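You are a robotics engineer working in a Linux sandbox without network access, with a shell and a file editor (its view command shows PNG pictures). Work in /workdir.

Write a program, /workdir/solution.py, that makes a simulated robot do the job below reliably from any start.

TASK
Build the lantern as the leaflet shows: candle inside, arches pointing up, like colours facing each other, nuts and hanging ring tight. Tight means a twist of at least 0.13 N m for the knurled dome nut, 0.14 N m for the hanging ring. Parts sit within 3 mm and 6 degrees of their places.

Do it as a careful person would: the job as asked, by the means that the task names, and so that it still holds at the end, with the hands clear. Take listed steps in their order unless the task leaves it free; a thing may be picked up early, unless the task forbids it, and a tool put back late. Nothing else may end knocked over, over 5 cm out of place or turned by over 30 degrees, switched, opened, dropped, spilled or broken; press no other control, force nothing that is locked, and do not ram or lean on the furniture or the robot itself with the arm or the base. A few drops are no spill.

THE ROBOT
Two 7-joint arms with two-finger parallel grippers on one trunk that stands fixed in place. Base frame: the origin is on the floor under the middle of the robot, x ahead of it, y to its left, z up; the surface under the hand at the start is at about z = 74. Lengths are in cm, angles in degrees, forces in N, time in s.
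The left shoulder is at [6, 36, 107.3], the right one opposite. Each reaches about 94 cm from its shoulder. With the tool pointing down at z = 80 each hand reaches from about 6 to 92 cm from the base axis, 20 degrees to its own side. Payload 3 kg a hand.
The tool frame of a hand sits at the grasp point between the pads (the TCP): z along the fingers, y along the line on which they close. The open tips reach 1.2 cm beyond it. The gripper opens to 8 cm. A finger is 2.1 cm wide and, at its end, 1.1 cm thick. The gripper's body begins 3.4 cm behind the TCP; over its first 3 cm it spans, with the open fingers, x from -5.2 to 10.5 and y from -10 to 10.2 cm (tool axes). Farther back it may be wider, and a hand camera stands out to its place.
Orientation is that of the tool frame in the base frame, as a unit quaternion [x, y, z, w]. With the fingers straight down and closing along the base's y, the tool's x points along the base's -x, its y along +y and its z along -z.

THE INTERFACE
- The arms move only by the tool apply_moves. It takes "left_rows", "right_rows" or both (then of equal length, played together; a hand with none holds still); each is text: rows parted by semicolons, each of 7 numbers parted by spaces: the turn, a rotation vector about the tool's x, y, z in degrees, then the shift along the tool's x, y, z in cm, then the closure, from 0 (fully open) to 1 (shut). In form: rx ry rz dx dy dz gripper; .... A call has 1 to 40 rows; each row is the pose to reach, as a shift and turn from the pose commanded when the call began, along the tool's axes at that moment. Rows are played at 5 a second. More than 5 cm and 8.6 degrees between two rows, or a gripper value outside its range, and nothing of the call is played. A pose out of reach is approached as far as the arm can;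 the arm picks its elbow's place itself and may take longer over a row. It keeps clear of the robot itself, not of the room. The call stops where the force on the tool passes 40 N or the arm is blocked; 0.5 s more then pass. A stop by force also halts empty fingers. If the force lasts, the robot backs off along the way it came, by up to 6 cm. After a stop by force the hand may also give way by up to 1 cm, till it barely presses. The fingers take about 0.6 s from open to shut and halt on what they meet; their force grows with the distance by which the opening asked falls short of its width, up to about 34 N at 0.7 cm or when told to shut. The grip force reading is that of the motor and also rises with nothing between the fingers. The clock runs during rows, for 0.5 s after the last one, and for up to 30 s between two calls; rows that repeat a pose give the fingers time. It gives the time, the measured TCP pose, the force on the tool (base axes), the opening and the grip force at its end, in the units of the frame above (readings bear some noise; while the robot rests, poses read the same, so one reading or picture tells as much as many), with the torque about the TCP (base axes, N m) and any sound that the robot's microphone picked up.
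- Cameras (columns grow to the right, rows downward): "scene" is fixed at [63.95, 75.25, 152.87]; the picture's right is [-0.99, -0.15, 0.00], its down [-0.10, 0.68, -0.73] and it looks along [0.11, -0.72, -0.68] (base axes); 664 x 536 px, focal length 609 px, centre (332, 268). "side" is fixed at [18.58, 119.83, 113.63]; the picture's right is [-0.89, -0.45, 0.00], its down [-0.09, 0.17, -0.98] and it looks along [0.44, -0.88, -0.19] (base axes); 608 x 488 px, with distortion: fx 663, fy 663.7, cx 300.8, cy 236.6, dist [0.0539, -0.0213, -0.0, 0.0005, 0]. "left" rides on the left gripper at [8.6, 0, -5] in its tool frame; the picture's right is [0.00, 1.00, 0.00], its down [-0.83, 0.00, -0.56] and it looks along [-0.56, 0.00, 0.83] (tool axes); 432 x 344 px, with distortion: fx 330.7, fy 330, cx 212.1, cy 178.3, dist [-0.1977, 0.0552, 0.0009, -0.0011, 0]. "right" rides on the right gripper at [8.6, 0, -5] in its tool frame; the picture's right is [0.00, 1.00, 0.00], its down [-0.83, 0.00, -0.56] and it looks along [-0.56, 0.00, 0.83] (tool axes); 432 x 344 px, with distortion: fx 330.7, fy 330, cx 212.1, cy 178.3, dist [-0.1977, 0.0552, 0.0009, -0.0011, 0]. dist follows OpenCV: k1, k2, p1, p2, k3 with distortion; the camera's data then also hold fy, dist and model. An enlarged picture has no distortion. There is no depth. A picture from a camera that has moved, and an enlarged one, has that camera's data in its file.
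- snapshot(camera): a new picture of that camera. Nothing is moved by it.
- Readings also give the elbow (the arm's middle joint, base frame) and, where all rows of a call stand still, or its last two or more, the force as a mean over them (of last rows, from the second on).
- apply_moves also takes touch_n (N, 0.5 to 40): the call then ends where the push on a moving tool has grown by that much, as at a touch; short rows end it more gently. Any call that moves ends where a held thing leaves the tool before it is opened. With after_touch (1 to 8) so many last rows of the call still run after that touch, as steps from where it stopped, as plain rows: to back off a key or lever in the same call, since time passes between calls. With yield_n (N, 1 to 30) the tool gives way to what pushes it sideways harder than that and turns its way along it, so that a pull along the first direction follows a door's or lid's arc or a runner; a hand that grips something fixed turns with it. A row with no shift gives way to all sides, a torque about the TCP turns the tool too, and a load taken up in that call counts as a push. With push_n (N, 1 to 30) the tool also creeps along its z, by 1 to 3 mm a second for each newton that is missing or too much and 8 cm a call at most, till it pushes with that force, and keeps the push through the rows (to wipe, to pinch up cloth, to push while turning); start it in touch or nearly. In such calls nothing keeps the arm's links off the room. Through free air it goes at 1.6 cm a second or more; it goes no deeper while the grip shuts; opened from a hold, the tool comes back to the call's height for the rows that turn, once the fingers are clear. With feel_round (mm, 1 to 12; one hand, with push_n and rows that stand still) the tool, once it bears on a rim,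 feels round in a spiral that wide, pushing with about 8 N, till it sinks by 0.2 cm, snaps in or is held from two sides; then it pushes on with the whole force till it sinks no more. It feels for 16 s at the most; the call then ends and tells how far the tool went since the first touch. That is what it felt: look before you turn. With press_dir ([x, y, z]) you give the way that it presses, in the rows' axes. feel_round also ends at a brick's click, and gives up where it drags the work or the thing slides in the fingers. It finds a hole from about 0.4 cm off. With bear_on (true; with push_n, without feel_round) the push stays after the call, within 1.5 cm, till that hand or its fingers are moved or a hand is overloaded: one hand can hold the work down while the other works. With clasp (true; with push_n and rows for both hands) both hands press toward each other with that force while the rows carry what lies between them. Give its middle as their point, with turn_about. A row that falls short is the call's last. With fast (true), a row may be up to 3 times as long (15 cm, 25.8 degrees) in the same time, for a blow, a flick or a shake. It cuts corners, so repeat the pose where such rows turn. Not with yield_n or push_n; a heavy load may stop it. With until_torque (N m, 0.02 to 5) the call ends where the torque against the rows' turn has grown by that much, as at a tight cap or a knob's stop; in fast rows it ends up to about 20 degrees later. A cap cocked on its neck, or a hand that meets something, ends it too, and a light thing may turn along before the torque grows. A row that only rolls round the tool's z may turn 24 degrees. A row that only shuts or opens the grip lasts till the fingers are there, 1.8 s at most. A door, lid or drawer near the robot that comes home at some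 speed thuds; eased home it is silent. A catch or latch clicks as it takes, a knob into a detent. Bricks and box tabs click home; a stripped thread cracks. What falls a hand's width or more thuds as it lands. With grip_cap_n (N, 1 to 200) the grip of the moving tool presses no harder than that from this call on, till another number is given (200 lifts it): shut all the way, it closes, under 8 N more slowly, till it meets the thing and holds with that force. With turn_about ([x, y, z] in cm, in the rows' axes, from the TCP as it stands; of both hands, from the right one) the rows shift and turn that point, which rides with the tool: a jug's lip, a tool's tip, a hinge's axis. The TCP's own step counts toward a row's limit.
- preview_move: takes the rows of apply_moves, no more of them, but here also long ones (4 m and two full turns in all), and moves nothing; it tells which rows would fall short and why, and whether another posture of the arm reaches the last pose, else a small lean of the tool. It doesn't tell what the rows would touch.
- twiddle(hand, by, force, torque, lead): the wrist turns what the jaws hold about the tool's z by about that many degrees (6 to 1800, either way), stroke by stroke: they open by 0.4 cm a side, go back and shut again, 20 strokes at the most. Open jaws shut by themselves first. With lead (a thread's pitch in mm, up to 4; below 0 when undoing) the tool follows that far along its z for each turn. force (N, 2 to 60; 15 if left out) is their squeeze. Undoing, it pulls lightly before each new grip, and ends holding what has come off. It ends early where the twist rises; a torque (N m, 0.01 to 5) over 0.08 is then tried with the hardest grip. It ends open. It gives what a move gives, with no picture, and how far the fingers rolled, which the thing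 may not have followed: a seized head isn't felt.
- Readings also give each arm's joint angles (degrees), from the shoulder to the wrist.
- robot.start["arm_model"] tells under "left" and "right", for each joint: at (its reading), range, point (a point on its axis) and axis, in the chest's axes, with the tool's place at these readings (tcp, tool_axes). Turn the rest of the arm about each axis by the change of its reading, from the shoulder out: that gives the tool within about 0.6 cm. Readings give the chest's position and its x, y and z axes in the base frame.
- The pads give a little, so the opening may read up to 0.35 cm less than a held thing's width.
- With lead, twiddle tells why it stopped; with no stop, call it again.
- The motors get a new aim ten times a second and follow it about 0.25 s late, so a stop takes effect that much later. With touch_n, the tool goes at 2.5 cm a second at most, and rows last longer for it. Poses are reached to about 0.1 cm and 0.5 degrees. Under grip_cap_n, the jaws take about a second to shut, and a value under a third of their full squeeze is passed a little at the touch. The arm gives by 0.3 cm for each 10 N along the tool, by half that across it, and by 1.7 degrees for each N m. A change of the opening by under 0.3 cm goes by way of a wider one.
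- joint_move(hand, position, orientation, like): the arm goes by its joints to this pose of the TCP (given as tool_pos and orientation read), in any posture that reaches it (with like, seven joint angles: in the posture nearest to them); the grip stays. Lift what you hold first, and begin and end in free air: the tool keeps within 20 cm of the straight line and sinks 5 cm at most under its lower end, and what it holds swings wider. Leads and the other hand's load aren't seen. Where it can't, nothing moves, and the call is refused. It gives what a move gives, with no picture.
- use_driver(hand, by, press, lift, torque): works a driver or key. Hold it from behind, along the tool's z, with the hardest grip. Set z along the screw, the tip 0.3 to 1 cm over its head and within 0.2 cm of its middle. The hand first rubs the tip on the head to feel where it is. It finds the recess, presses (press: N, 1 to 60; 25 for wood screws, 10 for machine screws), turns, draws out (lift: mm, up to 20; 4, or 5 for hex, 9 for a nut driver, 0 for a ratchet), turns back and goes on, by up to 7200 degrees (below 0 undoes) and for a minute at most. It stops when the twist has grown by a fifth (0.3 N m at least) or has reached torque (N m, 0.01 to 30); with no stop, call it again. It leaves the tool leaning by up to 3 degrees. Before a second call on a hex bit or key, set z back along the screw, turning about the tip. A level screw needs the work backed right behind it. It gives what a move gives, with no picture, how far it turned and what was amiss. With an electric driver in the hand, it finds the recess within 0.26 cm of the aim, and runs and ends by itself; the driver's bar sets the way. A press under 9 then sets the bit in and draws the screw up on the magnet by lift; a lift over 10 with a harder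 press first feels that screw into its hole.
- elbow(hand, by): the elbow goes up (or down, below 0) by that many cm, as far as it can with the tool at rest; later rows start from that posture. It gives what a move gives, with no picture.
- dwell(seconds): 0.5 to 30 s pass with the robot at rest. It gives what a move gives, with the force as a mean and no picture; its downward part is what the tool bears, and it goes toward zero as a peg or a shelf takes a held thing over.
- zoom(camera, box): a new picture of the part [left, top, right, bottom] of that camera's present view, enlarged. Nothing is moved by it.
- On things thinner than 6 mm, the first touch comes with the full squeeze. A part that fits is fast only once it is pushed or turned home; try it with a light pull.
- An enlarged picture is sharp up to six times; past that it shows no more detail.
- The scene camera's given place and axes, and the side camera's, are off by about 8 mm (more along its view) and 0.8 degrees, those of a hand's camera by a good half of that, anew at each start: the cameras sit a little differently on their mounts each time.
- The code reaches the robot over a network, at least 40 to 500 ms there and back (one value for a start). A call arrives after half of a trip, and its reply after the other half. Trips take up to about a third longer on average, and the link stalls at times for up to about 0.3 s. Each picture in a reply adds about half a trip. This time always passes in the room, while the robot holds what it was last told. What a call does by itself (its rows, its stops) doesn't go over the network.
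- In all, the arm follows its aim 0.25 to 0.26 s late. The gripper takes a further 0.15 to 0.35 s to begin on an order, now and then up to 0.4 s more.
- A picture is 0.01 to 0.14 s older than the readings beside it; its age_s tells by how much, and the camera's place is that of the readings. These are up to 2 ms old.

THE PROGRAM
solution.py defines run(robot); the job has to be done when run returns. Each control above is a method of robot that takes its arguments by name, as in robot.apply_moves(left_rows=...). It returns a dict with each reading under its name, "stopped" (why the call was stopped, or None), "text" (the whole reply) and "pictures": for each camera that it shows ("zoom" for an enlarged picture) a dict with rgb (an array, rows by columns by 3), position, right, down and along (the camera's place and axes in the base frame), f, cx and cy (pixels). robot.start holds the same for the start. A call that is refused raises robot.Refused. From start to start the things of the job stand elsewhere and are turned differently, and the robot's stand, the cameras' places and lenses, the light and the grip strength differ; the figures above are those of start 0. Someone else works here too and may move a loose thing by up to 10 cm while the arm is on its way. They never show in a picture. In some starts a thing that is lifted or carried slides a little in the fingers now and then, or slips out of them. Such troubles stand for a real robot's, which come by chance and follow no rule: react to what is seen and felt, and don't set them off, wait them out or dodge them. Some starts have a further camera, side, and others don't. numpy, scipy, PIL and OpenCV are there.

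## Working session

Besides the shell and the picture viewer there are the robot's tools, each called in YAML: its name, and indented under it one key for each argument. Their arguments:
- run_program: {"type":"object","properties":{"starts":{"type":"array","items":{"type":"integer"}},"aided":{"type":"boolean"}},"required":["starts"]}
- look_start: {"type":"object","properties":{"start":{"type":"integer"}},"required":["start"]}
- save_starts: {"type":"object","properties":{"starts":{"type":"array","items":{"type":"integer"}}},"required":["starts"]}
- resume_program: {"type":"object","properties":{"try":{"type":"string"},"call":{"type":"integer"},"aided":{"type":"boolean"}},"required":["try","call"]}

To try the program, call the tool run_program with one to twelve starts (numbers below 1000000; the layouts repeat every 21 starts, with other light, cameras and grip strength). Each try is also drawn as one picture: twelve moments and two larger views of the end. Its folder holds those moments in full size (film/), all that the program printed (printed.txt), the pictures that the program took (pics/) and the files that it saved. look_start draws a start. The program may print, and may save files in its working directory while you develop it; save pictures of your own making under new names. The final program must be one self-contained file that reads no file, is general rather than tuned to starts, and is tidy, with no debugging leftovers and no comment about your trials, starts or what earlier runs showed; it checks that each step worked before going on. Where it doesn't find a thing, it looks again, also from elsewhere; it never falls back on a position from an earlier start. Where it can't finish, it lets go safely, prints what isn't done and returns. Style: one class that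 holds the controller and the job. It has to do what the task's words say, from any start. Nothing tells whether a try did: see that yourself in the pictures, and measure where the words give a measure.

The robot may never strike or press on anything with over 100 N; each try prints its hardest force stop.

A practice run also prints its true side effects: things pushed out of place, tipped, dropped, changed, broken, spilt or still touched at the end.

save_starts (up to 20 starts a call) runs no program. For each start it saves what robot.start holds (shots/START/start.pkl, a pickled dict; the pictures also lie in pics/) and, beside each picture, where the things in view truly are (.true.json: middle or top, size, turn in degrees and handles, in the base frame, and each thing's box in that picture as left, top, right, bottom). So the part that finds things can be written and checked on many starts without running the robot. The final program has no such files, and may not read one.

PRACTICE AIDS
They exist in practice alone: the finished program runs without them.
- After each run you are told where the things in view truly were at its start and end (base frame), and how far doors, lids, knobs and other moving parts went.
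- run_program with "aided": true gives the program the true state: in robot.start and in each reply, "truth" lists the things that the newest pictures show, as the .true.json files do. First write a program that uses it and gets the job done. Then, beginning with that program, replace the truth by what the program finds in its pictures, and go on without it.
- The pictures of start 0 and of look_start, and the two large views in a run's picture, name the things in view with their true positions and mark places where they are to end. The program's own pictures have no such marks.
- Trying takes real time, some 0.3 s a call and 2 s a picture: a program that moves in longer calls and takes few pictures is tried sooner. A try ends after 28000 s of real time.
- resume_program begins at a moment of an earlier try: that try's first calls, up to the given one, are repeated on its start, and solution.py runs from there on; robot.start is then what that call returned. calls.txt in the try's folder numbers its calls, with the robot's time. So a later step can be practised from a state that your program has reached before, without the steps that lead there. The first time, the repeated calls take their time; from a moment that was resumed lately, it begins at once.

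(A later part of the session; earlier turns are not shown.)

```bash
cd /workdir && cat src/g_*.py
```

```text
    # ------------------------------------------------------------ looking

    def things(self, apart_from=None):
        return [thing for thing in (self.base, *self.holder.values(), *self.loose)
                if thing is not apart_from]

    def blocks(self, apart_from=None):
        """All that stands in the room, but for one thing or one part of a thing."""
        rows = np.vstack([self.leaflet] + [blocks_of(thing) for thing in self.things(apart_from)])
        if apart_from is None or apart_from in self.things() + self.lost:
            return rows
        return rows[norm(rows[:, :2] - apart_from.pose[:2], axis=1) > 1]

    def picture(self, point, size):
        """A view from where the hand stands, enlarged to `size` cm round a point."""
        for _ in range(3):
            before = self.measured()
            x, y, z = to_own(point[:3], before) @ DOWN - CAMERA
            depth = SIGHT[0] * x + SIGHT[2] * z
            ray = np.array([y, SIGHT[0] * z - SIGHT[2] * x]) / depth
            half = np.clip(165 * size / depth, 36, 216) * np.array([1, 344 / 432])
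            middle = [214, 175] + 330 * ray * (1 - 0.17 * min(1, ray @ ray))
            middle = np.clip(middle, half, [432, 344] - half)
            box = [int(round(value)) for value in (*(middle - half), *(middle + half))]
            self.now.update(self.robot.zoom(camera=self.hand, box=box))
            if norm(self.measured()[:3] - before[:3]) < 0.06:
                break
        shot = self.now["pictures"]["zoom"]
        axes = np.array([shot["right"], shot["down"], shot["along"]], float).T
        return SimpleNamespace(
            rgb=np.asarray(shot["rgb"], np.float32), eye=np.array(shot["position"], float),
            axes=Rotation.from_matrix(axes).as_matrix(), up=np.array([0, 0, 1]), f=shot["f"],
            centre=np.array([shot["cx"], shot["cy"]]), mount=self.mount[self.hand],
            tool=self.measured(), fields={}, whole=False, others=[])

    def in_hand(self, view, origin=np.zeros(6)):
        """A view in the axes of a pose that rides with the hand."""
        return SimpleNamespace(**dict(vars(view), eye=to_own(self.eye[self.hand], origin), whole=True,
                                      axes=attitude(origin).T @ DOWN @ CAMERA_AXES, up=np.zeros(3)))

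    def look(self, point, size, yaw, distance=0, thing=None):
        """A view of a point from above all things, with the hand's yaw as near to `yaw` as can be.
        If it is meant for a thing, it is one in which that is hidden as little as can be."""
        hand, blocks = self.hand, self.blocks(thing)
        middle, options = easy_yaw(hand, point), []
        for turn, out in sorted(product(range(-180, 180, 15), range(0, 50, 6)),
                                key=lambda option: abs(option[0]) + 0.7 * option[1]):
            pose = make_pose(point, TABLE + 20, middle + wrap(yaw + turn - middle),
                             out * along(azimuth(hand, point)))
            ray, offset = (attitude(pose) @ DOWN @ way for way in (SIGHT, CAMERA))
            if ray[2] > -0.65:
                continue
            length = max(distance, (self.safe_height(pose) + offset[2] - point[2]) / -ray[2])
            pose[:3] = point[:3] - length * ray - offset
            if reachable(hand, pose) and clearance(hand, pose, 8, self.leaflet) > 1.5:
                sight = point[:3] - np.arange(2, length, 0.5)[:, None] * ray
                options.append(((distances(sight, blocks) < 1.2).sum() if thing else 0, pose))
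                if options[-1][0] == 0:
                    break
        if not options:
            raise RuntimeError("there is no place to look from")
        self.travel(min(options, key=lambda option: option[0])[1], None if self.held else 8, roughly=True)
        view = self.picture(point, size)
        view.whole, view.others = bool(thing), self.things(thing) if thing else []
        return view

    def overview(self, x, y):
        """A view of the table from straight above."""
        pose = make_pose((0, 0), 0, -180 * SIDE[self.hand], (34, 0))
        pose[:3] = [x, y * SIDE[self.hand], TABLE + 50] - attitude(pose) @ DOWN @ CAMERA
        self.travel(pose, jaw=8)
        return self.picture(np.array([x, y * SIDE[self.hand], TABLE]), 999)

    def calibrate(self, overview):
        """Finds out how the hand's camera sits, from views of the base and of its own fingers.
        If these do not agree, the mount stays unknown."""
        hand, views = self.hand, [overview]
        self.leaflet = leaflet_blocks(views)
        found = find(views, self.base, 3, self.leaflet)
        if not found:
            return
        poses = [max((search(views, self.base, pose, 0.6, 4) for pose in found),
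                     key=lambda result: result[1] - abs(result[0][1]) / 100)[0]]
        for turn, aside, distance in ((-160, 5, 26), (-80, -5, 31), (0, 5, 31), (80, -5, 26)):
            yaw = azimuth(hand, poses[0]) + SIDE[hand] * turn
            point = np.append(poses[0][:2] + aside * along(yaw + 90), TABLE + 5)
            views.append(self.look(point, 999, yaw, distance))
            poses.append(search(views[-1:], self.base, poses[0], 2.4, 6)[0])
        corners = np.array([[*rod, z] for rod in RODS for z in (PLATE, 6)])

        def misfit(values):
            pose = make_pose(values, TABLE, values[2])
            return np.concatenate([5 * values[3:]] + [
                (project(view, to_room(corners, pose), np.append(values[3:], 0))
                 - project(view, to_room(corners, own))).ravel() for view, own in zip(views, poses)])

        values = least_squares(misfit, np.r_[poses[0][[0, 1, 3]], np.zeros(6)]).x
        self.eye[hand] = np.mean([to_own(view.eye, view.tool) for view in views], 0)
        results = []
        for shift in sorted(product((0, 0.3, -0.3), (0, 0.3, -0.3), (0, 0.5, -0.5, 1, -1)),
                            key=lambda shift: norm(np.multiply(shift, (2, 2, 1))))[:21]:
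            self.mount[hand][:6] = values[3:] + np.r_[shift, np.degrees([shift[1], -shift[0], 0]) / 30]
            results.append(fit(views, self.base, make_pose(values, TABLE, values[2]), [1, 1, 0, 5, 0, 0],
                               0.35, [(self.in_hand(view), PAD_EDGES) for view in views])[1:])
            if results[-1][0] > 0.88:
                break
        seen, mount = max(results, key=lambda result: result[0])
        self.mount[hand][:] = mount * (seen > 0.73)

    def found(self, thing, pose):
        """Takes a lost thing back into account. A nut or ring may be anywhere on its thread."""
        if thing.parts:
            pose[3] = thing.pose[3] + wrap(pose[3] - thing.pose[3], KINDS[thing.kind].period)
        thing.pose = pose
        self.lost.remove(thing)
        if any(on_seat(thing, pose, seat) for seat in self.seats_of(thing)):
            if thing.kind == "ring":
                thing.seat[3] = pose[3] - self.base.pose[3]
            thing.pose, thing.fast = thing.seat, thing.kind not in TIGHT
            self.base.parts.append(thing)
        elif thing not in self.things():
            self.loose.append(thing)

    def seats_of(self, thing):
        """The poses in which a thing may sit where it was meant to go."""
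        ups, turns = (0, 0.5)[:1 + (thing.kind in TIGHT)], range(0, 180 if thing.kind == "ring" else 1, 15)
        return [compose(self.base.pose, thing.seat) + [0, 0, up, turn, 0, 0]
                for up, turn in product(ups, turns) if thing.seat is not None]

    def survey(self, views):
        """Finds the things as they stand at first."""
        self.leaflet = leaflet_blocks(views)
        for kind in dict.fromkeys(thing.kind for thing in self.lost):
            wanted = [thing for thing in self.lost if thing.kind == kind]
            for thing, pose in zip(wanted, find(views, wanted[0], len(wanted), self.blocks())):
                self.found(thing, pose)

    def possible(self, thing, pose):
        """Whether a thing at a pose would be neither sunk into another nor one with its like."""
        others = self.things(thing)
        plates = np.vstack([blocks_of(other)[:1] for other in others if other not in self.loose])
        plates -= [0, 0, 0, 0.4, 0.4, 0, 0.6]
        alike = [middle_of(part, compose(whole.pose, part.pose)) for whole in others
                 for part in whole.parts if part.kind == thing.kind]
        alike += [middle_of(other, other.pose) for other in others if other.kind == thing.kind]
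        return (distances(to_room(hull(thing.kind), pose), plates).min() > 0
                and all(norm((middle_of(thing, pose) - other) * [1, 1, 0.4]) > 1.2 for other in alike))

    def recognise(self, views, thing, point):
        """How a lost thing stands, lies or leans near a point, and the score of that pose."""
        blocks, small = self.blocks(thing), max(extent(thing), height_of(thing) / 2) < 3
        plates = blocks[blocks[:, 3:5].min(1) > 3]
        homes = [thing.home] * (thing.home is not None) + self.seats_of(thing)
        results = [weigh(views, thing, home, 0.3) for home in homes]
        if thing.kind == "panel" and thing.home is not None and not fallen(thing.home):
            tops = tops_only(views)  # back in its slot, it is mostly hidden and may stand askew
            pose, score = weigh(tops, thing, search(tops, thing, thing.home, 1.5, 5)[0], 0.2)
            results.append((pose, score - 0.1))

        def credit(pose, score):
            """The pattern on the plates, or what has misled before, may look like a fallen thing."""
            aloft = floor_under(to_room(hull(thing.kind), pose)) > TABLE + 0.5
            again = norm(middle_of(thing, pose) - middle_of(thing, thing.pose)) < 1.5
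            return by_colour(views, thing, pose, score - 0.06 * fallen(pose) * sum((aloft, again)))

        for propped in (False, True)[:1 + (thing.kind in ("pillar", "panel", "candle", "ring"))]:
            step, radius = (1.0, 11) if propped and not small else (0.25 if small else 0.5, 20)
            span = np.arange(-radius, radius + step, step)
            places = grid(point[0] + span, point[1] + span, TABLE)
            places = places[(places[:, 0] > 53) & occupied(views, places, (0.3, 1, 2.5, 4, 5.5))]
            places = places[gaps(places, self.leaflet).min(1, initial=0) > -1]
            if propped:
                groups = [np.vstack([places + [0, 0, z] for z in (0, 1.4, 2.8)])]
                if thing.kind == "pillar":
                    results += [weigh(views, thing, pose, 0.4)
                                for pose in steep_pillars(views, thing, point, blocks)]
            else:
                places[:, 2] = np.where(gaps(places, plates) > 0, TABLE, plates[:, 6]).max(1)
                places = places[distances(places + [0, 0, 0.6], blocks) > 0.5]
                groups = [places[places[:, 2] == TABLE], places[places[:, 2] > TABLE]]
            ways = postures(thing, propped)
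            tipped = ways[:, 4:].any(1) | propped
            for group, poses in product(groups, filter(len, (ways[~tipped], ways[tipped]))):
                results += [weigh(views, thing, pose, 2 * step) for pose in likely_poses(
                    views, thing, group, poses, step, 40 if propped else 8)]
            pose, score = max((credit(*result) for result in results if self.possible(thing, result[0])),
                              key=lambda result: result[1], default=(None, 0))
            if score > SURE + 0.09:
                break
        return pose, score

    def hunt(self, thing):
        """Looks for a lost thing: round the place where it last was, then farther off."""
        results = []
        for shift in ((0, 0), (0, 22), (0, -22), (16, 0), (-12, 0)):
            place = np.clip(middle_of(thing, thing.pose)[:2] + shift, (61, -45), (84, 45))
            point = np.append(place, TABLE + 2)
            if not self.held and point[1] * SIDE[self.hand] < -5:
                self.use(OTHER[self.hand])
            views = [self.look(point, 999, easy_yaw(self.hand, point) + turn, 36) for turn in (110, 0, -110)]
            for view in views:
                view.whole, view.others = True, self.things(thing)
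            results.append(self.recognise(views, thing, point))
            if results[-1][1] > SURE:
                break
        pose, score = max(results, key=lambda result: result[1])
        if score < 0.44:
            raise RuntimeError("the %s is not to be found" % thing.kind)
        self.found(thing, pose)

    def locate(self, thing, yaw):
        """Measures from close by how a thing stands or lies."""
        pose, height = thing.pose, height_of(thing)
        point, floor = middle_of(thing, pose), floor_under(to_room(hull(thing.kind), pose))
        size = 7 + (max(2 * extent(thing), height) if fallen(pose) or height > 6 else 2 * extent(thing))
        yaws = yaw + np.copysign(80, easy_yaw(self.hand, point) - yaw), yaw
        views = [self.look(point, size, yaw, thing=thing) for yaw in yaws]
        results = [refine(views, thing, pose, reach) for reach in (0.5, 0.2)
                   if fallen(pose) or thing.kind in FLAT]
        if thing.kind not in FLAT:
            turn = 90 if thing.kind == "ring" else 10 * bool(KINDS[thing.kind].period)
            results.append(search(views, thing, make_pose(point, floor, pose[3]), 1.5, turn))
        if thing.kind != "roof":
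            span, tipped = np.arange(-2, 2.1, 0.25), np.array(list(filter(fallen, postures(thing))))
            results += [refine(views, thing, guess, 0.3) for guess in likely_poses(
                views, thing, grid(point[0] + span, point[1] + span, floor), tipped, 0.25, 8)]
        pose, seen = max(results, key=lambda result: result[1] - 0.04 * fallen(result[0]))
        if seen < 0.5:
            self.lose(thing)
        thing.pose = pose if fallen(pose) or pose[2] > TABLE + 0.5 else at_height(pose, TABLE)

    def check_holder(self, kind):
        """Looks at a rack and at the parts that are left in it. Gives them as they stand."""
        holder, point = self.holder[kind], self.holder[kind].pose[:3] + [0, 0, 7]
        yaws = [90, 0]
        if kind == "panel":
            middle = easy_yaw(self.hand, point)
            yaws = [middle + wrap(holder.pose[3] + 90 - middle, 180)]
        views = [self.look(point, 30, yaw, 32) for yaw in yaws]
        pose, seen = search(views, holder, holder.pose, 2.4, 8)
        if seen < 0.4:
            self.lose(holder)
        holder.pose, things, tints = at_height(pose, TABLE), [], []
        for part in holder.parts:
            expected = compose(holder.pose, part.pose)
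            pose, seen = search(views, part, expected, 0.5, 3)
            things.append(thing_of(kind, at_height(pose, expected[2]), red=part.red))
            if seen < 0.55:
                things[-1].pose = things[-1].home = expected
                self.lost.append(things[-1])
            pane = to_room(grid(np.linspace(-1, 1, 7), [0], 7.0), things[-1].pose)
            red, green, _ = sample(views[0].rgb, project(views[0], pane)[None])[0].mean(0)
            tints.append(np.log(red / green))
        for part, thing, tint in zip(list(holder.parts), things, tints):
            if kind == "panel" and part.red is None:
                part.red = thing.red = tint > np.median(tints)
            if thing in self.lost:
                holder.parts.remove(part)
        if self.lost:
            raise RuntimeError("a %s is not in its rack" % kind)
        return things

    def measure_lantern(self):
        """Measures the lantern's place from two sides, and that of its pillars. Gives the views."""
        base, middle = self.base, easy_yaw(self.hand, self.base.pose)
        yaw = np.clip(self.aim[self.hand][3], middle - 120, middle + 120)
        point = base.pose[:3] + [0, 0, 7 + 5 * bool(self.fitted("roof"))]
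        views = [self.look(point, 27, turned, 27) for turned in (yaw, yaw + np.copysign(90, middle - yaw))]
        pose, seen = search(views, base, base.pose, 2.4, 44 if self.fitted("ring") else 15)
        if seen < 0.5:
            self.lose(base)
        base.pose, self.surveyor = at_height(pose, TABLE), self.hand
        for pillar in [] if self.fitted("roof") else self.fitted("pillar"):
            self.shows(views, pillar)
        return views

    def shows(self, views, part):
        """Measures a part of the lantern anew. Tells whether it is there, within its play."""
        expected = compose(self.base.pose, part.pose)
        turn = 90 if part.kind == "ring" else 8 * bool(KINDS[part.kind].period)
        pose, seen = search(views, part, expected, 0.3, turn)
        if seen < 0.5 or not on_seat(part, pose, expected):
            return False
        if part.kind != "panel":
            part.pose = relative(self.base.pose, at_height(pose, expected[2]))
        return True

    def inspect_held(self, doubt=1):
        """Measures how the held thing sits in the fingers: it may have slid down or swung."""
        thing = self.held
        origin = thing.pose * [1, 1, 1, 0, 1, 1]
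        size = 1.5 * extent(thing) + height_of(thing) + 2
        view = self.in_hand(self.picture(middle_of(thing, self.foot()), size), origin)
        swing = {"nut": 0, "cup": 0}.get(thing.kind, 0.5) * doubt
        spread = [0.07 * doubt, 0.02, 0.5, 2 * (thing.kind == "roof"), swing, swing / 4]
        guesses = [make_pose((0, 0), -slid, thing.pose[3]) for slid in (0, 0.4, 0.8)]
        pose, seen, _ = max((fit([view], thing, guess, spread, 0.15 + 0.05 * doubt) for guess in guesses),
                            key=lambda result: result[1] + 0.05 * result[0][2])
        if seen > 0.45:
            thing.pose = compose(origin, pose)

    def show_held(self):
        """Has the other hand's camera measure the held thing from the side, which tells best how far
        along the fingers' width it was gripped."""
        hand, thing, side = self.hand, self.held, SIDE[self.hand]
        self.travel(make_pose((62, 10 * side), TABLE + 32))
        foot = self.foot()
        point, pose = middle_of(thing, foot), make_pose((0, 0), 0, 90 * side, (0, 40 * side))
        pose[:3] = point - attitude(pose) @ DOWN @ (CAMERA + 30 * SIGHT)
        self.hand, self.held = OTHER[hand], None
        try:
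            self.travel(pose, jaw=8)
            view = self.picture(point, 18)
            self.park()
        finally:
            self.hand, self.held = hand, thing
        view.whole = True
        shifts = [np.array([x, 0, z, 0, 0, 0]) for x in np.arange(-2.4, 2.5, 0.3) for z in (0, -0.5)]
        pose, seen, _ = max((fit([view], thing, foot + shift, [0.5, 0.01, 0.5, 0, 3, 0]) for shift in shifts),
                            key=lambda result: result[1])
        if seen > 0.55 and norm(pose[:2] - foot[:2]) > 0.15:
            thing.pose = relative(self.measured(), pose)
```

```bash
cd /workdir && cat src/h_*.py
```

```text
    # ------------------------------------------------------------ picking up and putting down

    def placing(self, hand, thing, offset, jaw, target, blocks=None):
        """The best of the like-looking poses of a target for a thing held at `offset`, or None.
        Less room is asked once it is held, since a grip is never quite as planned."""
        kind, blocks = thing.kind, self.blocks() if blocks is None else blocks
        slack = 0.3 * bool(self.held)
        in_lantern = norm(target[:2] - self.base.pose[:2]) < 7
        turns = np.arange(0, 360, KINDS[kind].period or 15)
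        if fallen(target) and kind == "nut":  # both fingers at the same height, or as it lay
            level = heading(target[4:]) - heading(attitude(offset)[1]) - target[3] + 90
            turns = [level, level + 180, 0] if lying(target) else [level, level + 180]
        elif fallen(target):
            turns = [0]
        elif in_lantern and not KINDS[kind].period:
            turns = offset[3] + np.arange(0, 360, 180 if kind == "nut" else 90)
        options = []
        for turn in turns if abs(norm(offset[4:]) - norm(target[4:])) < 54 else []:
            pose = target + [0, 0, 0, turn, 0, 0]
            tool = tool_for(hand, pose, offset)
            if norm(tool[4:]) < 54 and lowest_tip(tool, 0) > TABLE - 0.1 - slack and usable(hand, tool):
                room = 2 if in_lantern and kind not in FLAT else clearance(hand, tool, jaw, blocks)
                if room > (0.4 if fallen(target) else 0.7) - slack:
                    options.append((grasp_of(hand, tool, pose, jaw, room, 0).cost, pose))
        return min(options, key=lambda option: option[0])[1] if options else None

    def failures(self, grasp):
        """How often a grasp much like this one has failed."""
        return sum(other.hand == grasp.hand and (abs(other.tool - grasp.tool) < (2, 2, 2, 25, 10, 10)).all()
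                   for other in self.spoilt)

    def plan(self, thing, targets, hands, leans):
        """A grasp with which a thing gets to one of the targets, and that target; or None.
        A fallen thing other than a nut is set upright by way of the other hand."""
        blocks, kind, righting = self.blocks(thing), thing.kind, fallen(thing.pose) and not lying(targets[0])
        if not fallen(thing.pose):
            options = sorted(grasps(kind, thing.pose, hands, blocks, leans), key=self.failures)[:12]
        else:
            options = fallen_grasps(thing, hands, blocks)
        if astray(thing) and not righting and kind not in FLAT:
            options += rough_holds(thing, hands, blocks)
        for grasp in sorted(options, key=self.failures):
            grasp.passed = righting and kind != "nut" and rights(kind, grasp)
            for target in targets:
                if grasp.passed or self.placing(
                        grasp.hand, thing, grasp.offset, grasp.jaw, target, blocks) is not None:
                    return grasp, target
        return None

    def pick(self, thing, targets, hands, leans):
        """Looks at a thing from close by, grips it, and lifts it clear of all others. Gives the
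        target that it can be brought to, or None if it is better left for now."""
        plan = self.plan(thing, targets, hands, leans)
        if plan and thing in self.loose:
            self.use(plan[0].hand)
            self.locate(thing, plan[0].tool[3])
            plan = self.plan(thing, targets, [self.hand], leans)
        if not plan:
            return None
        grasp, target = plan
        if not self.grip(thing, grasp):
            self.rise()
            self.spoilt.append(grasp)
            self.doubt(thing, "was not gripped")
        offset = grasp.offset.copy()
        if not fallen(thing.pose):
            offset = relative(self.measured(), thing.pose)
            offset[[1, 5]] = 0  # the fingers centre it and set it square
            if thing.kind in ("pillar", "panel", "ring"):
                offset[3] -= wrap(offset[3], 90)
        for holder in self.holder.values():
            holder.parts = [part for part in holder.parts
                            if norm(compose(holder.pose, part.pose)[:3] - thing.pose[:3]) > 1.5]
        if thing in self.loose:
            self.loose.remove(thing)
        self.held, thing.home, thing.pose, thing.jaw = thing, thing.pose, offset, grasp.jaw
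        self.rise()
        if grasp.passed:
            self.hand_over()
        return target

    def grip(self, thing, grasp):
        """Comes down on a thing and shuts the fingers. Tells whether they hold it."""
        tool = grasp.tool
        near = backed(tool, APPROACH) if fallen(thing.pose) else at_height(tool, tool[2] + 3)
        above = at_height(near, max(near[2], self.safe_height(near)))
        self.travel(above, jaw=grasp.jaw)
        if norm(tool[4:]) > 15 and self.swivel() > 20:
            self.park()  # so that the forearm takes the room that was planned for it
            self.travel(above, jaw=grasp.jaw)
        if self.aim[self.hand][2] > near[2] + 0.5 and not self.lower(near[2], step=2):
            return False
        self.settle(at_height(near, self.aim[self.hand][2]))
        low = lowest_tip(tool, grasp.jaw) < TABLE + 0.15
        end = at_height(tool, tool[2] + 0.5 * low)
        if not self.move(end, step=0.5, touch_n=4):
            return False
        self.settle(end)
        if low:
            self.lower(tool[2] - 0.4, 0.05, 2)
            self.move(at_height(tool, self.measured()[2] + 0.05))
            grasp.offset = relative(self.measured(), compose(tool, grasp.offset))
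        self.set_jaw(0, KINDS[thing.kind].squeeze)
        width = self.now[self.hand + "_width"]
        least = 0.1 if thing.kind == "ring" or fallen(thing.pose) else max(0.1, grasp.jaw - 2.7)
        if least < width < grasp.jaw - 0.4:
            return True
        self.set_jaw(grasp.jaw)
        return False

    def hand_over(self):
        """Passes the held thing to the other hand, which takes it by its top."""
        giver, taker, thing = self.hand, OTHER[self.hand], self.held
        poses = meeting(giver, thing.kind, thing.pose, thing.jaw)
        if not poses:
            raise RuntimeError("the %s cannot be passed on" % thing.kind)
        self.travel(poses[0])
        self.inspect_held(4)
        taken = tool_for(taker, self.foot(), poses[1])
        self.hand, self.held = taker, None
        try:
            self.travel(backed(taken, 6), jaw=opening(thing.kind) + 1)
            if self.move(taken, step=0.5, touch_n=4):
                self.set_jaw(0, KINDS[thing.kind].squeeze)
            if not (self.jaw[taker] == 0 and self.gripping()):
                self.set_jaw(opening(thing.kind) + 1)
                self.move(backed(taken, 12))
                self.park()
                raise RuntimeError("the other hand missed the %s" % thing.kind)
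        except RuntimeError:
            self.hand, self.held = giver, thing
            raise
        self.hand = giver
        self.set_jaw(thing.jaw)
        self.move(backed(self.aim[giver], 12), step=2)
        self.park()
        self.hand, self.held, thing.pose, thing.jaw = taker, thing, poses[1], opening(thing.kind)
        self.inspect_held(4)

    def hover(self, target, above, exact=True):
        """Brings the held thing over a target. Gives the tool's pose for it to be at the target."""
        thing = self.held
        pose = self.placing(self.hand, thing, thing.pose, thing.jaw, target)
        if pose is None:
            raise RuntimeError("the %s cannot be brought to its place" % thing.kind)
        tool = tool_for(self.hand, pose, thing.pose)
        self.travel(at_height(tool, max(self.safe_height(tool), tool[2] + above)))
        if exact:
            self.inspect_held()
            tool = tool_for(self.hand, pose, thing.pose)
            self.move(at_height(tool, self.aim[self.hand][2]))
        if self.aim[self.hand][2] > tool[2] + above + 0.1 and not self.lower(tool[2] + above, 1.5):
            raise RuntimeError("the %s met something on its way down" % thing.kind)
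        if exact:
            self.settle(at_height(tool, tool[2] + above))
        return tool

    def let_go(self):
        """Opens and leaves upwards. Gives the thing, with its pose in the room."""
        thing, pose, self.held = self.held, self.foot(), None
        thing.pose = pose
        self.set_jaw(thing.jaw)
        self.rise()
        return thing

    def set_aside(self, spots=()):
        """Puts the held thing down at the first of the spots that it gets to, else where it can."""
        thing = self.held
        pose = thing.home if lying(thing.pose) and lying(thing.home) else make_pose(self.foot(), TABLE)
        others = self.resting_places(thing_of(thing.kind, pose), self.base.pose)
        for spot in chain(spots, chain.from_iterable(others)):
            if self.placing(self.hand, thing, thing.pose, thing.jaw, spot) is not None:
                self.lower(self.hover(spot, 1.2, False)[2] - 0.8, 0.1, 2.5)
                self.loose.append(thing)
                self.let_go()
                if not lying(spot):
                    thing.pose = make_pose(thing.pose, TABLE, thing.pose[3])
                return
        raise RuntimeError("there is no room to put the %s down" % thing.kind)

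    # ------------------------------------------------------------ making room

    def blocks_later(self, thing, base, built):
        """What will stand round a thing once the base is at a pose, bare or built upon."""
        first = [kind for kind in ("cup", "candle") if kind != thing.kind and thing.kind != "cup"]
        others = [other for other in self.loose if other is not thing and other.kind not in first]
        lantern = [post(base, 8.2, 14.5), post(base, 1.5, STUD_TIP)] if built else [
            blocks_of(thing_of("base"), base) + [0, 0, 0, 0, 0, 0.6, 0]]
        return np.vstack([self.leaflet] + lantern
                         + [blocks_of(other) for other in [*self.holder.values(), *others]])

    def handy(self, thing, pose, base, spare):
        """Whether a thing at a pose can be gripped from straight above when it is needed."""
        blocks = self.blocks_later(thing, base, thing.kind not in ("cup", "candle"))
        blocks[:, 5] += spare / 8
        return not fallen(pose) and any(
            all(grasps(thing.kind, pose + np.r_[out * along(azimuth(hand, pose)), 0, 0, 0, 0],
                       [hand], blocks, [0]) for out in (spare, 0))
            for hand in self.fitters(thing.kind, base))

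    def spots(self, thing, base, keep_free):
        """Free places on the table, the nearest first; for a held thing those in its hand's reach."""
        places = grid(np.arange(61, 80, 2.0), np.arange(-44, 45, 2.0), TABLE)
        blocks = np.vstack([self.blocks(thing), keep_free, post(base, 11, 0)])
        places = places[gaps(places, blocks).min(1) > extent(thing) + 3]
        if self.held:
            places = places[norm(places - shoulder(self.hand), axis=1) < 88 + norm(self.held.pose[4:]) / 3]
        return [make_pose(place, TABLE, heading(place[:2] - base[:2]) + turn)
                for place in sorted(places, key=lambda place: norm(place[:2] - thing.pose[:2]))
                for turn in ((0, 30, -30, 60, -60, 90) if thing.kind == "ring" else (0,))]

    def open_ground(self, thing, turns):
        """Poses like that of a fallen thing, but turned and in the open; the best first."""
        middle, blocks = middle_of(thing, thing.pose), self.blocks(thing)
        own = relative(make_pose(middle, to_room(hull(thing.kind), thing.pose)[:, 2].min()), thing.pose)
        places = grid(np.arange(60, 81, 2.0), np.arange(-50, 51, 2.0), TABLE)
        room = gaps(places, blocks).min(1)
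        cost = norm(places - middle, axis=1) / 3 - np.minimum(room, 12) + np.maximum(places[:, 0] - 68, 0) / 2
        for place, turn in product(places[cost.argsort()][room[cost.argsort()] > 4], turns):
            yield compose(make_pose(place, TABLE, turn), own)

    def grips_at(self, thing, pose):
        """The ways to grip a fallen thing once it lies at about that pose."""
        return fallen_grasps(thing_of(thing.kind, pose), SIDE, self.blocks(thing) + [0, 0, 0, 0, 0, 0.7, 0])

    def resting_places(self, thing, base, keep_free=np.zeros((0, 7))):
        """Lists of poses in which to put a thing down, the best list first: upright; for a nut
        on its rim, from where it rights itself, or on its side if it is on its dome; for a fallen
        thing lying so that it can be righted."""
        free, errors = self.spots(thing, base, keep_free), (8, -8) if thing.kind == "ring" else (0,)
        spots = list(islice((spot for spot in free if all(
            self.handy(thing, spot + [0, 0, 0, error, 0, 0], base, 3) for error in errors)), 60))
        yield spots
        if thing.kind == "nut":
            for lean in (20, 80) if on_dome(thing.kind, thing.pose) else (20,):
                yield [np.r_[spot[:3], 0, 0, 0] + resting(thing, lean, turn)
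                       for spot in spots[::3] for turn in range(0, 360, 30)]
        if lying(thing.pose):
            poses = self.open_ground(thing, np.array([0, 50, -50, 120, -120]) - heading(thing.pose[4:]))
            poses = (pose for pose in islice(poses, 0, 240, 3) if on_dome(thing.kind, pose)
                     or any(rights(thing.kind, grasp) for grasp in self.grips_at(thing, pose)))
            for _ in range(4):
                yield list(islice(poses, 4))
        elif self.held:
            hands = self.fitters(thing.kind, base)
            yield sorted(free, key=lambda spot: max(norm(spot[:3] - shoulder(hand)) for hand in hands))

    def relocate(self, thing, base, keep_free=np.zeros((0, 7))):
        """Moves a loose thing to where it is handy, or else a step towards that."""
        grippable = thing.kind not in FLAT or not fallen(thing.pose) or self.movable(thing)
        for targets in self.resting_places(thing, base, keep_free) if grippable else []:
            if targets and self.plan(thing, targets, SIDE, LEANS):
                spot = self.pick(thing, targets, SIDE, LEANS)
                if spot is not None:
                    self.set_aside([spot] + targets)
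                return
        last_resort = self.slide if thing.kind in FLAT and fallen(thing.pose) else self.shift_lantern
        if not last_resort(thing):
            self.doubt(thing, "cannot be brought within easy reach")

    def slides(self, thing):
        """Free ways to slide a flat thing into the open: the hold on it, and where it gets to."""
        blocks, holds = self.blocks(thing), rough_holds(thing, SIDE, self.blocks(thing))
        body = to_room(hull(thing.kind), thing.pose)[::5]
        least = min(0.4, gaps(body, blocks).min() - 0.1)
        for goal in self.open_ground(thing, [0]) if holds else []:
            way = (goal - thing.pose) * [1, 1, 0, 0, 0, 0]
            shifts = np.linspace(0, way, int(norm(way) / 1.5) + 2)[1:]
            if norm(way) > 1.5 and all(gaps(body + shift[:3], blocks).min() > least for shift in shifts):
                for hold in sorted(holds[::max(1, len(holds) // 60)], key=self.failures):
                    if usable(hold.hand, hold.tool + way) and all(
                            clearance(hold.hand, hold.tool + shift, 0, blocks) > 0.4 for shift in shifts):
                        yield hold, way, goal
                        break

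    def slide(self, thing):
        """Presses on a flat thing that cannot be gripped, and slides it to where it can."""
        best = None
        for hold, way, goal in islice(self.slides(thing), 40):
            options = self.grips_at(thing, goal)
            worth = bool(options) + any(rights(thing.kind, grasp) for grasp in options)
            if best is None or worth > best[0]:
                best = worth, hold, way, goal
            if worth == 2:
                break
        if best is None:
            return False
        _, hold, way, goal = best
        self.use(hold.hand)
        self.travel(at_height(hold.tool, self.safe_height(hold.tool)), jaw=0)
        if self.lower(hold.tool[2] + 1.2, 2) and not self.lower(hold.tool[2] - 0.8, 0.1, 2):
            start, push = self.aim[self.hand], min(4 + 2 * self.failures(hold), 8)
            self.move(*[start] * 4, start + way, step=0.6, push_n=push, press_dir=self.downward())
            thing.pose = goal
        self.spoilt.append(hold)
        self.rise()
        self.locate(thing, hold.tool[3])
        return True

    def movable(self, thing, base=None):
        """Whether there is any grip on a thing, now or with the base at another pose."""
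        blocks = self.blocks(thing) if base is None else self.blocks_later(thing, base, self.fitted("roof"))
        if astray(thing) and thing.kind not in FLAT and rough_holds(thing, SIDE, blocks):
            return True
        if fallen(thing.pose):
            return bool(fallen_grasps(thing, SIDE, blocks))
        return any(grasps(thing.kind, thing.pose, SIDE, blocks, [lean]) for lean in LEANS)

    @staticmethod
    def within_reach(base, spare=1.0, hands=SIDE):
        """Whether the right hand gets above all rods, and the hands above the middle."""
        rods = [compose(base, make_pose(rod, 0))[:2] for rod in RODS]
        return (base[0] > 62.4 + spare
                and all(norm(rod - shoulder("right")[:2]) < 78.4 - spare for rod in rods)
                and all(norm(base[:2] - shoulder(hand)[:2]) < 74.4 - spare for hand in hands))

    def fitters(self, kind, base):
        """The hands that can bring a kind of thing to its seat."""
        return FITTER.get(kind, SIDE if self.within_reach(base, -1) else ["right"])

    def drags(self):
        """Ways to pull the base by one rod: the rod, its way, and the base's poses on that way.
        The base swings in behind the rod like a trailer."""
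        for rod, slant in product(RODS, range(-45, 46, 15)):
            start = compose(self.base.pose, make_pose(rod, 0))
            way = along(self.base.pose[3] + heading(rod) + slant)
            poses, behind = [self.base.pose], slant
            for length in range(1, 22):
                behind -= 0.4 * np.degrees(np.sin(np.radians(behind)) / norm(rod))
                yaw = self.base.pose[3] + slant - behind
                end = start[:2] + length * way
                poses = poses + [make_pose(end - norm(rod) * along(yaw + heading(rod)), TABLE, yaw)]
                if length % 2 and poses[-1][0] > 62 and norm(end - shoulder("right")[:2]) < 78:
                    yield rod, length * way, poses

    def choose_drag(self, suits):
        """The drag to a pose that suits for which the least has to be moved, and what that is."""
        fixed = np.vstack([self.leaflet] + [blocks_of(holder) for holder in self.holder.values()])
        free = np.array([self.movable(thing) for thing in self.loose], bool)
        options = []
        for rod, way, poses in self.drags():
            swept = np.vstack([blocks_of(thing_of("base"), pose)[:1] for pose in poses[2:] or poses])
            first = np.array([gaps(thing.pose[None], swept).min() < extent(thing) + 1.3
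                              for thing in self.loose], bool)
            near = sum(norm(thing.pose[:2] - poses[-1][:2]) < 14 for thing in self.loose)
            if gaps(poses[-1][None], fixed).min() > 10.5 and all(free | ~first):
                options.append((len(poses) + 8 * sum(first) + 4 * near, rod, way, poses[-1], swept, first))
        best = None
        suiting = (option for option in sorted(options, key=lambda option: option[0]) if suits(option[3]))
        for _, (cost, rod, way, final, swept, first) in zip(range(25), suiting):
            first = first | [not self.movable(thing, final) for thing in self.loose]
            stuck = sum(first & ~free)
            if best is None or stuck < best[0]:
                best = stuck, rod, way, final, swept, [
                    thing for thing, early in zip(self.loose, first & free) if early]
            if not stuck:
                break
        if best is None:
            raise RuntimeError("there is no room to move the base")
        return best[1:]

    def haul(self, handle, way, lift, final):
        """Takes the lantern a way across the table by a rod or by its roof, barely lifted."""
        self.use("right")
        before = self.base.pose
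        self.measure_lantern()
        if norm(self.base.pose[:2] - before[:2]) > 1:
            raise RuntimeError("the base has been moved")
        handle = thing_of(handle.kind, compose(self.base.pose, handle.pose))
        options = grasps(handle.kind, handle.pose, ["right"], self.blocks(handle), LEANS[:4])
        if not (options and self.grip(handle, options[0])):
            raise RuntimeError("the base was not gripped")
        lifted = options[0].tool + [0, 0, lift, 0, 0, 0]
        self.move(lifted, step=0.2)
        self.move(lifted + np.r_[way, 0, 0, 0, 0], step=0.4, touch_n=15)
        self.move(at_height(self.aim[self.hand], lifted[2] - lift), step=0.2)
        self.set_jaw(opening(handle.kind))
        self.base.pose = final
        self.rise()
        self.measure_lantern()

    def pull_base(self, suits):
        rod, way, final, swept, early = self.choose_drag(suits)
        for thing in early:
            before = thing.pose
            self.relocate(thing, final, swept)
            if norm(thing.pose[:2] - before[:2]) < 1:
                raise RuntimeError("the %s is still in the way" % thing.kind)
        self.haul(thing_of("rod", make_pose(rod, 0)), way, 0.2, final)

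    def shift_lantern(self, thing):
        """Once nuts hold its roof, takes the lantern out of the way to a thing that has fallen
        near it. Tells whether there was a place for it."""
        if len(self.fitted("nut")) < 2 or self.movable(thing):
            return False
        pose, blocks = self.base.pose, self.blocks(self.base)
        edge = to_room(oblong(5.76, 5.76, 0, 24, 0)[:, 0], pose)
        least = np.minimum(gaps(edge, blocks).min(0) - 0.08, 0.6)

        def cost(way):
            return norm(way) / 10 + sum(max(0, 17 - norm(other.pose[:2] - pose[:2] - way[:2]))
                                        for other in self.loose)

        ways = (way for way in sorted(grid(np.arange(-12, 13, 2.0), np.arange(-27, 28, 3.0), 0), key=cost)
                if self.within_reach(pose + np.r_[way, 0, 0, 0], 0.5, ["right"])
                and all((gaps(edge + shift, blocks) > least).all() for shift in np.linspace(0, way, 40)))
        for way in islice(ways, 40):
            final = pose + np.r_[way, 0, 0, 0]
            if self.movable(thing, final):
                self.haul(self.fitted("roof")[0], way[:2], 0.5, final)
                return True
        return False

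    def place_base(self):
        """Pulls the base to where both hands reach it from straight above."""
        for _ in range(3):
            if not self.within_reach(self.base.pose, 0):
                self.pull_base(self.within_reach)
        if not self.within_reach(self.base.pose, 0):
            raise RuntimeError("the base stays out of reach")

    def make_handy(self):
        """Moves nuts and ring that would be hard to get at once the lantern stands."""
        moved = []
        while True:
            if self.held:
                self.set_aside()
            self.place_base()
            home = self.base.pose
            awkward = [thing for thing in self.loose if thing.kind in ("nut", "ring")
                       and moved.count(thing) < 3 and not self.handy(thing, thing.pose, home, 0.8)]
            if not awkward:
                return
            thing = max(awkward, key=lambda thing: (self.movable(thing), thing.kind == "ring"))
            if not self.movable(thing):
                self.pull_base(lambda pose: self.movable(thing, pose + [0.5, 0.8, 0, 0, 0, 0])
                               and self.movable(thing, pose + [0.5, -0.8, 0, 0, 0, 0]))
            self.relocate(thing, home)
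            moved.append(thing)
```

```bash
cd /workdir && cat src/i_*.py
```

```text
    # ------------------------------------------------------------ fitting the parts

    def fitted(self, kind):
        return [part for part in self.base.parts if part.kind == kind]

    def free_seats(self, kind, seats):
        """Those of the seats that are still empty, the nearest to the robot first."""
        free = [seat for seat in seats
                if all(norm(part.pose[:2] - seat[:2]) > 2 for part in self.fitted(kind))]
        return sorted(free, key=lambda seat: compose(self.base.pose, seat)[0])

    def know_lantern(self):
        if self.surveyor != self.hand:
            self.measure_lantern()

    def take(self, kind, red, targets):
        """Picks up the most awkward thing of a kind, or first moves it to a better place."""
        hands, leans = self.fitters(kind, self.base.pose), LEANS if kind in self.holder else [0]
        things = [thing for thing in self.loose if (thing.kind, thing.red) == (kind, red)]
        if not things and kind in self.holder:
            self.use(hands[0])
            self.know_lantern()
            things = [part for part in self.check_holder(kind) if part.red == red]
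        if not things:
            raise RuntimeError("there is no %s to be had" % kind)
        options = []
        for thing in things:
            down = astray(thing)
            plan = not (down and kind == "nut") and self.plan(thing, targets, SIDE if down else hands, leans)
            options += [(round(norm(plan[0].tool[4:])), plan[0].hand, thing)] if plan else []
        if options:
            _, hand, thing = max(options, key=lambda option: option[0])
            self.use(hand)
            if not fallen(thing.pose):
                self.know_lantern()
            self.pick(thing, targets, [hand], leans)
        else:
            self.relocate(max(things, key=self.movable), self.base.pose)

    def fetch(self, kind, seats, red=None):
        """Gets a thing into a hand that can bring it to one of the seats. Gives that seat."""
        for _ in range(8):
            thing, targets = self.held, [compose(self.base.pose, seat) for seat in seats]
            if not thing:
                self.take(kind, red, targets)
                continue
            ready = thing.kind == kind and (kind in self.holder or norm(thing.pose[4:]) < 8)
            if ready and (kind != "roof" or self.surveyor == self.hand):  # it hides the lantern
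                for seat, target in zip(seats, targets):
                    if self.placing(self.hand, thing, thing.pose, thing.jaw, target) is not None:
                        thing.seat = seat
                        self.know_lantern()
                        return seat
            if thing.kind not in ("nut", "roof") and meeting(self.hand, thing.kind, thing.pose, thing.jaw):
                self.hand_over()
            else:
                self.set_aside()
        raise RuntimeError("the %s cannot be brought to its place" % kind)

    def feel_way_in(self):
        self.play([(self.aim[self.hand], 0)] * 3, push_n=5, feel_round=3, press_dir=self.downward())

    def slide_in(self, seat, depth):
        """Lowers the held thing the last `depth` cm onto its seat, and leaves it there."""
        end = self.hover(compose(self.base.pose, seat), depth + 0.5)[2]
        if not self.lower(end + depth - 0.8, 0.1, 2.5):
            self.feel_way_in()
        if end + 1 < self.measured()[2] < end + depth - 0.5:
            self.lower(end + 0.5, 0.4, 7)
        for force in (3.5, 8):
            if self.measured()[2] > end + min(depth - 0.5, 1.2):
                raise RuntimeError("the %s does not go in" % self.held.kind)
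            if self.lower(end - 0.6, 0.1, force):
                raise RuntimeError("the %s does not meet its seat" % self.held.kind)
            if self.measured()[2] < end + 0.3:
                break
        self.confirm(self.let_go())

    def confirm(self, thing):
        """Counts a thing in once it is seen to sit on its seat."""
        thing.pose = thing.seat
        if thing not in self.base.parts:
            self.base.parts.append(thing)
        if not any(self.shows(self.measure_lantern(), thing) for _ in range(2)):
            self.base.parts.remove(thing)
            thing.pose = compose(self.base.pose, thing.seat)
            self.lose(thing, "is not in its place")

    def fit_inside(self, kind):
        """Cup and candle are let go as deep as the hand gets between the rods."""
        if self.held and not (self.held.kind == kind and self.within_reach(self.base.pose, 0)):
            self.set_aside()
        self.place_base()
        self.fetch(kind, [make_pose((0, 0), SEAT[kind])])
        tool = self.hover(at_height(self.base.pose, TABLE + DEEPEST + self.held.pose[2]), 8)
        pose, seen = search([self.picture(self.base.pose, 26)], self.base, self.base.pose, 0.3, 2)
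        if seen < 0.35:
            raise RuntimeError("the base has been moved")
        tool[2] = TABLE + DEEPEST
        if not self.lower(tool[2], 1.5):
            raise RuntimeError("the %s met something on its way down" % kind)
        self.settle(tool)
        self.confirm(self.let_go())

    def fit_pillar(self):
        seats = self.free_seats("pillar", [make_pose(rod, PLATE) for rod in RODS])
        self.slide_in(self.fetch("pillar", seats), ROD_TIP - PLATE)

    def fit_panel(self, red):
        """A panel goes midway between its two pillars, wherever their play has let them stand."""
        sides = [make_pose(4.2 * along(yaw), PLATE, yaw + 90) for yaw in ((0, 180) if red else (90, 270))]
        side = self.fetch("panel", self.free_seats("panel", sides), red)
        one, other = (part.pose[:2] for part in self.fitted("pillar") if norm(part.pose[:2] - side[:2]) < 5)
        yaw = side[3] + wrap(heading(other - one) - side[3], 180)
        self.slide_in(make_pose((one + other) / 2, PLATE, yaw), PILLAR)

    def fit_roof(self):
        self.slide_in(self.fetch("roof", [make_pose((0, 0), SEAT["roof"])]), ROD_TIP - SEAT["roof"])

    # ------------------------------------------------------------ screwing

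    def turn(self, axis, *legs, rate=22, **options):
        """Rolls the upright hand round an axis. A leg is an opening, then a yaw and a height."""
        steps, start = [], make_pose(axis, *self.aim[self.hand][2:4])
        for jaw, yaw, z in legs:
            end = make_pose(axis, z, yaw)
            count = max(1, int(np.ceil(abs(yaw - start[3]) / rate)))
            steps += [(pose, jaw) for pose in np.linspace(start, end, count + 1)]
            start = end
        return self.play(steps, **options)

    def start_thread(self, tip):
        """Sets the held nut or ring on the tip of its thread and gives it a first turn."""
        thing = self.held
        sinking, first_turn = (0.17, 40) if thing.kind == "nut" else (0.03, 140)
        if thing.kind == "ring":
            thing.seat[3] = easy_yaw(self.hand, self.base.pose) + 80 + thing.pose[3] - self.base.pose[3]
        top = self.hover(compose(self.base.pose, at_height(thing.seat, tip)), 0.5)[2]
        own_weight = self.load()
        if self.lower(top - 0.75, 0.05, 2.5):
            raise RuntimeError("the %s does not meet its thread" % thing.kind)
        if self.measured()[2] > top - sinking:
            self.feel_way_in()
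        foot = compose(self.aim[self.hand], thing.pose) - [0, 0, 0, first_turn, 0, 0]
        self.move(tool_for(self.hand, foot, thing.pose), touch_n=8)
        if not self.withstands_pull(own_weight):
            raise RuntimeError("the %s does not find its thread" % thing.kind)
        self.held, thing.pose, thing.fast = None, relative(self.base.pose, foot), False
        self.base.parts.append(thing)

    def withstands_pull(self, own_weight):
        """Whether a light pull on the held thing is stopped, or takes the lantern's weight."""
        pose = self.aim[self.hand]
        if self.move(at_height(pose, pose[2] + 0.9), step=0.05, touch_n=2.5) and self.load() < own_weight + 1.2:
            return False
        self.move(pose, step=0.1)
        return True

    def on_thread(self, kind, seats, tip):
        """Gives a nut or ring that is started on its thread, and its axis, with the hand at it."""
        if all(part.fast for part in self.fitted(kind)):
            self.fetch(kind, seats)
            self.start_thread(tip)
            thing = self.base.parts[-1]
        else:
            thing = self.base.parts[-1]
            self.know_lantern()
            thing.pose = thing.seat
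            tool = backed(compose(self.base.pose, thing.seat), KINDS[kind].grip)
            tool[3] = easy_yaw(self.hand, tool) + wrap(tool[3] - easy_yaw(self.hand, tool), 180)
            self.travel(at_height(tool, self.safe_height(tool)), jaw=thing.jaw)
            if not self.lower(tool[2] + 0.4):
                raise RuntimeError("the hand does not get at the %s" % kind)
        return thing, compose(self.base.pose, thing.pose)

    def check_hold(self, thing, least):
        if self.now[self.hand + "_width"] < least:
            self.set_jaw(thing.jaw)
            self.base.parts.remove(thing)
            thing.pose, thing.fast = compose(self.base.pose, thing.seat), True
            self.lose(thing, "has come off its thread")

    def fit_nut(self):
        """Runs a nut down with a grip so light that it slips at the end, then tightens it.
        The strokes stay on the side away from the roof's dome."""
        seats = self.free_seats("nut", [make_pose(rod, SEAT["nut"], heading(rod)) for rod in RODS])
        nut, axis = self.on_thread("nut", seats, ROD_TIP)
        middle = self.base.pose[3] + nut.seat[3]
        middle += 180 * round((self.aim[self.hand][3] - middle) / 180)
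        low = TABLE + SEAT["nut"] + 1.35
        for z in np.linspace(low + 0.5, low + 0.1, 22):
            if not self.turn(axis, (2.6, middle + 50, z), (0, middle - 50, z - 0.02), grip_cap_n=12):
                raise RuntimeError("the hand was stopped at the nut")
            self.check_hold(nut, 1.2)
        nut.fast = self.tighten_nut(axis, middle, low)
        self.finish_screwing(nut)

    def twist(self, axis, yaw, z, torque, rate, **options):
        """Turns with shut fingers towards a yaw. Tells whether that torque came first."""
        if self.turn(axis, (0, yaw, z), rate=rate, until_torque=torque, **options):
            return False
        if "torque grew" not in self.now["text"]:
            raise RuntimeError("the hand was stopped while turning")
        return True

    def tighten_nut(self, axis, middle, low):
        """Strokes with the hardest grip until the nut is tight, and more for a margin."""
        def stroke(torque, rate):
            self.set_jaw(2.6)
            self.turn(axis, (2.6, middle + 35, low))
            self.set_jaw(0)
            return self.twist(axis, middle - 35, low, torque, rate)

        tight = any(stroke(TIGHT["nut"] + 0.01, 8) for _ in range(12))
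        for rate in (8, 8, 20, 20) * tight:
            stroke(TIGHT["nut"] + 0.09, rate)
        return tight

    def fit_ring(self):
        """Turns the ring by half turns with a light grip until it meets the roof, then tightens it."""
        ring, axis = self.on_thread("ring", [make_pose((0, 0), SEAT["ring"])], STUD_TIP)
        stop = easy_yaw(self.hand, axis) - 100
        for z in np.maximum(self.aim[self.hand][2] - 0.04 * np.arange(20), TABLE + SEAT["ring"] + 3.5):
            self.fresh_hold(ring, axis, stop, z)
            met = self.twist(axis, stop, z, 0.1, 12, grip_cap_n=12) or self.torque() > 0.12
            self.check_hold(ring, 0.2)
            if met:
                self.fresh_hold(ring, axis, stop, z)
                ring.fast = self.tighten_ring(axis, z)
            ring.seat[3] = self.measured()[3] - self.base.pose[3]
            if ring.fast:
                break
        self.finish_screwing(ring)

    def fresh_hold(self, ring, axis, stop, z):
        """Takes the open fingers half a turn back round the ring, if the wrist is near its stop."""
        yaw = self.aim[self.hand][3]
        if yaw < stop + 50:
            self.set_jaw(ring.jaw)
            self.turn(axis, (ring.jaw, yaw + 178, z))

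    def torque(self):
        return self.now[self.hand + "_wrist_torque"][2]

    def tighten_ring(self, axis, z):
        """Turns on in small steps, bearing down so that the lantern does not turn along."""
        self.set_jaw(0)
        for step in range(8):
            self.turn(axis, (0, self.aim[self.hand][3] - 6, z - 0.2 - 0.03 * step), rate=2)
            if self.torque() > TIGHT["ring"] + 0.11:
                return True
        return False

    def finish_screwing(self, thing):
        self.set_jaw(thing.jaw)
        self.rise()
        if not thing.fast:
            raise RuntimeError("the %s does not get tight" % thing.kind)
        self.confirm(thing)

    # ------------------------------------------------------------ the job

    def calibrated(self):
        return all(mount.any() for mount in self.mount.values())

    def begin(self):
        """Calibrates both hand cameras and surveys the table, from other places if need be."""
        for shift in (0, 3, -3):
            views = []
            for hand in SIDE:
                self.use(hand)
                views.append(self.overview(70 - shift, 18.5 + 1.5 * SIDE[hand] + 2 * shift))
                if not self.mount[hand].any():
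                    self.calibrate(views[-1])
            if self.calibrated():
                self.survey(views)
            if not self.lost:
                return
        raise RuntimeError("not all things are to be seen")

    def come_free(self):
        """Opens fingers that may be shut on something fixed, and takes the hand up."""
        if not self.held and self.jaw[self.hand] == 0:
            self.set_jaw(min(8, self.now[self.hand + "_width"] + 1.2))
        self.rise()

    def recover(self):
        self.come_free()
        self.use(self.hand)
        if self.held and self.held.kind in FLAT and norm(self.held.pose[4:]) < 54:
            self.show_held()
        self.surveyor = None
        while self.lost and self.calibrated():
            self.hunt(self.lost[0])

    def insist(self, step, *arguments):
        """Does a step, or else finds out how things are now and tries again. Tells if it is done."""
        before = sum(part.fast for part in self.base.parts)
        for attempt in range(10):
            try:
                if attempt:
                    self.recover()
                if sum(part.fast for part in self.base.parts) == before:
                    step(*arguments)
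                return True
            except self.troubles as trouble:
                print("Trouble: %s." % trouble)
        return False

    def steps(self):
        return ([("find the parts", self.begin), ("seat the cup", self.fit_inside, "cup"),
                 ("put the candle in", self.fit_inside, "candle"),
                 ("lay out the small parts", self.make_handy)]
                + [("fit a pillar", self.fit_pillar)] * 4
                + [("fit a red panel", self.fit_panel, True)] * 2
                + [("fit a green panel", self.fit_panel, False)] * 2
                + [("put the roof on", self.fit_roof)] + [("tighten a nut", self.fit_nut)] * 4
                + [("tighten the ring", self.fit_ring)])

    def withdraw(self):
        """Puts down what the hand may still hold, and takes the hand away."""
        for action in (self.come_free, lambda: self.held and self.set_aside(), self.park):
            try:
                action()
            except self.troubles as trouble:
                print("Trouble: %s." % trouble)

    def build(self):
        steps = self.steps()
        while steps and self.insist(*steps[0][1:]):
            steps.pop(0)
        self.withdraw()
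        print("Not done: %s." % ", ".join(step[0] for step in steps) if steps else "The lantern is built.")


def run(robot):
    LanternBuilder(robot).build()
```

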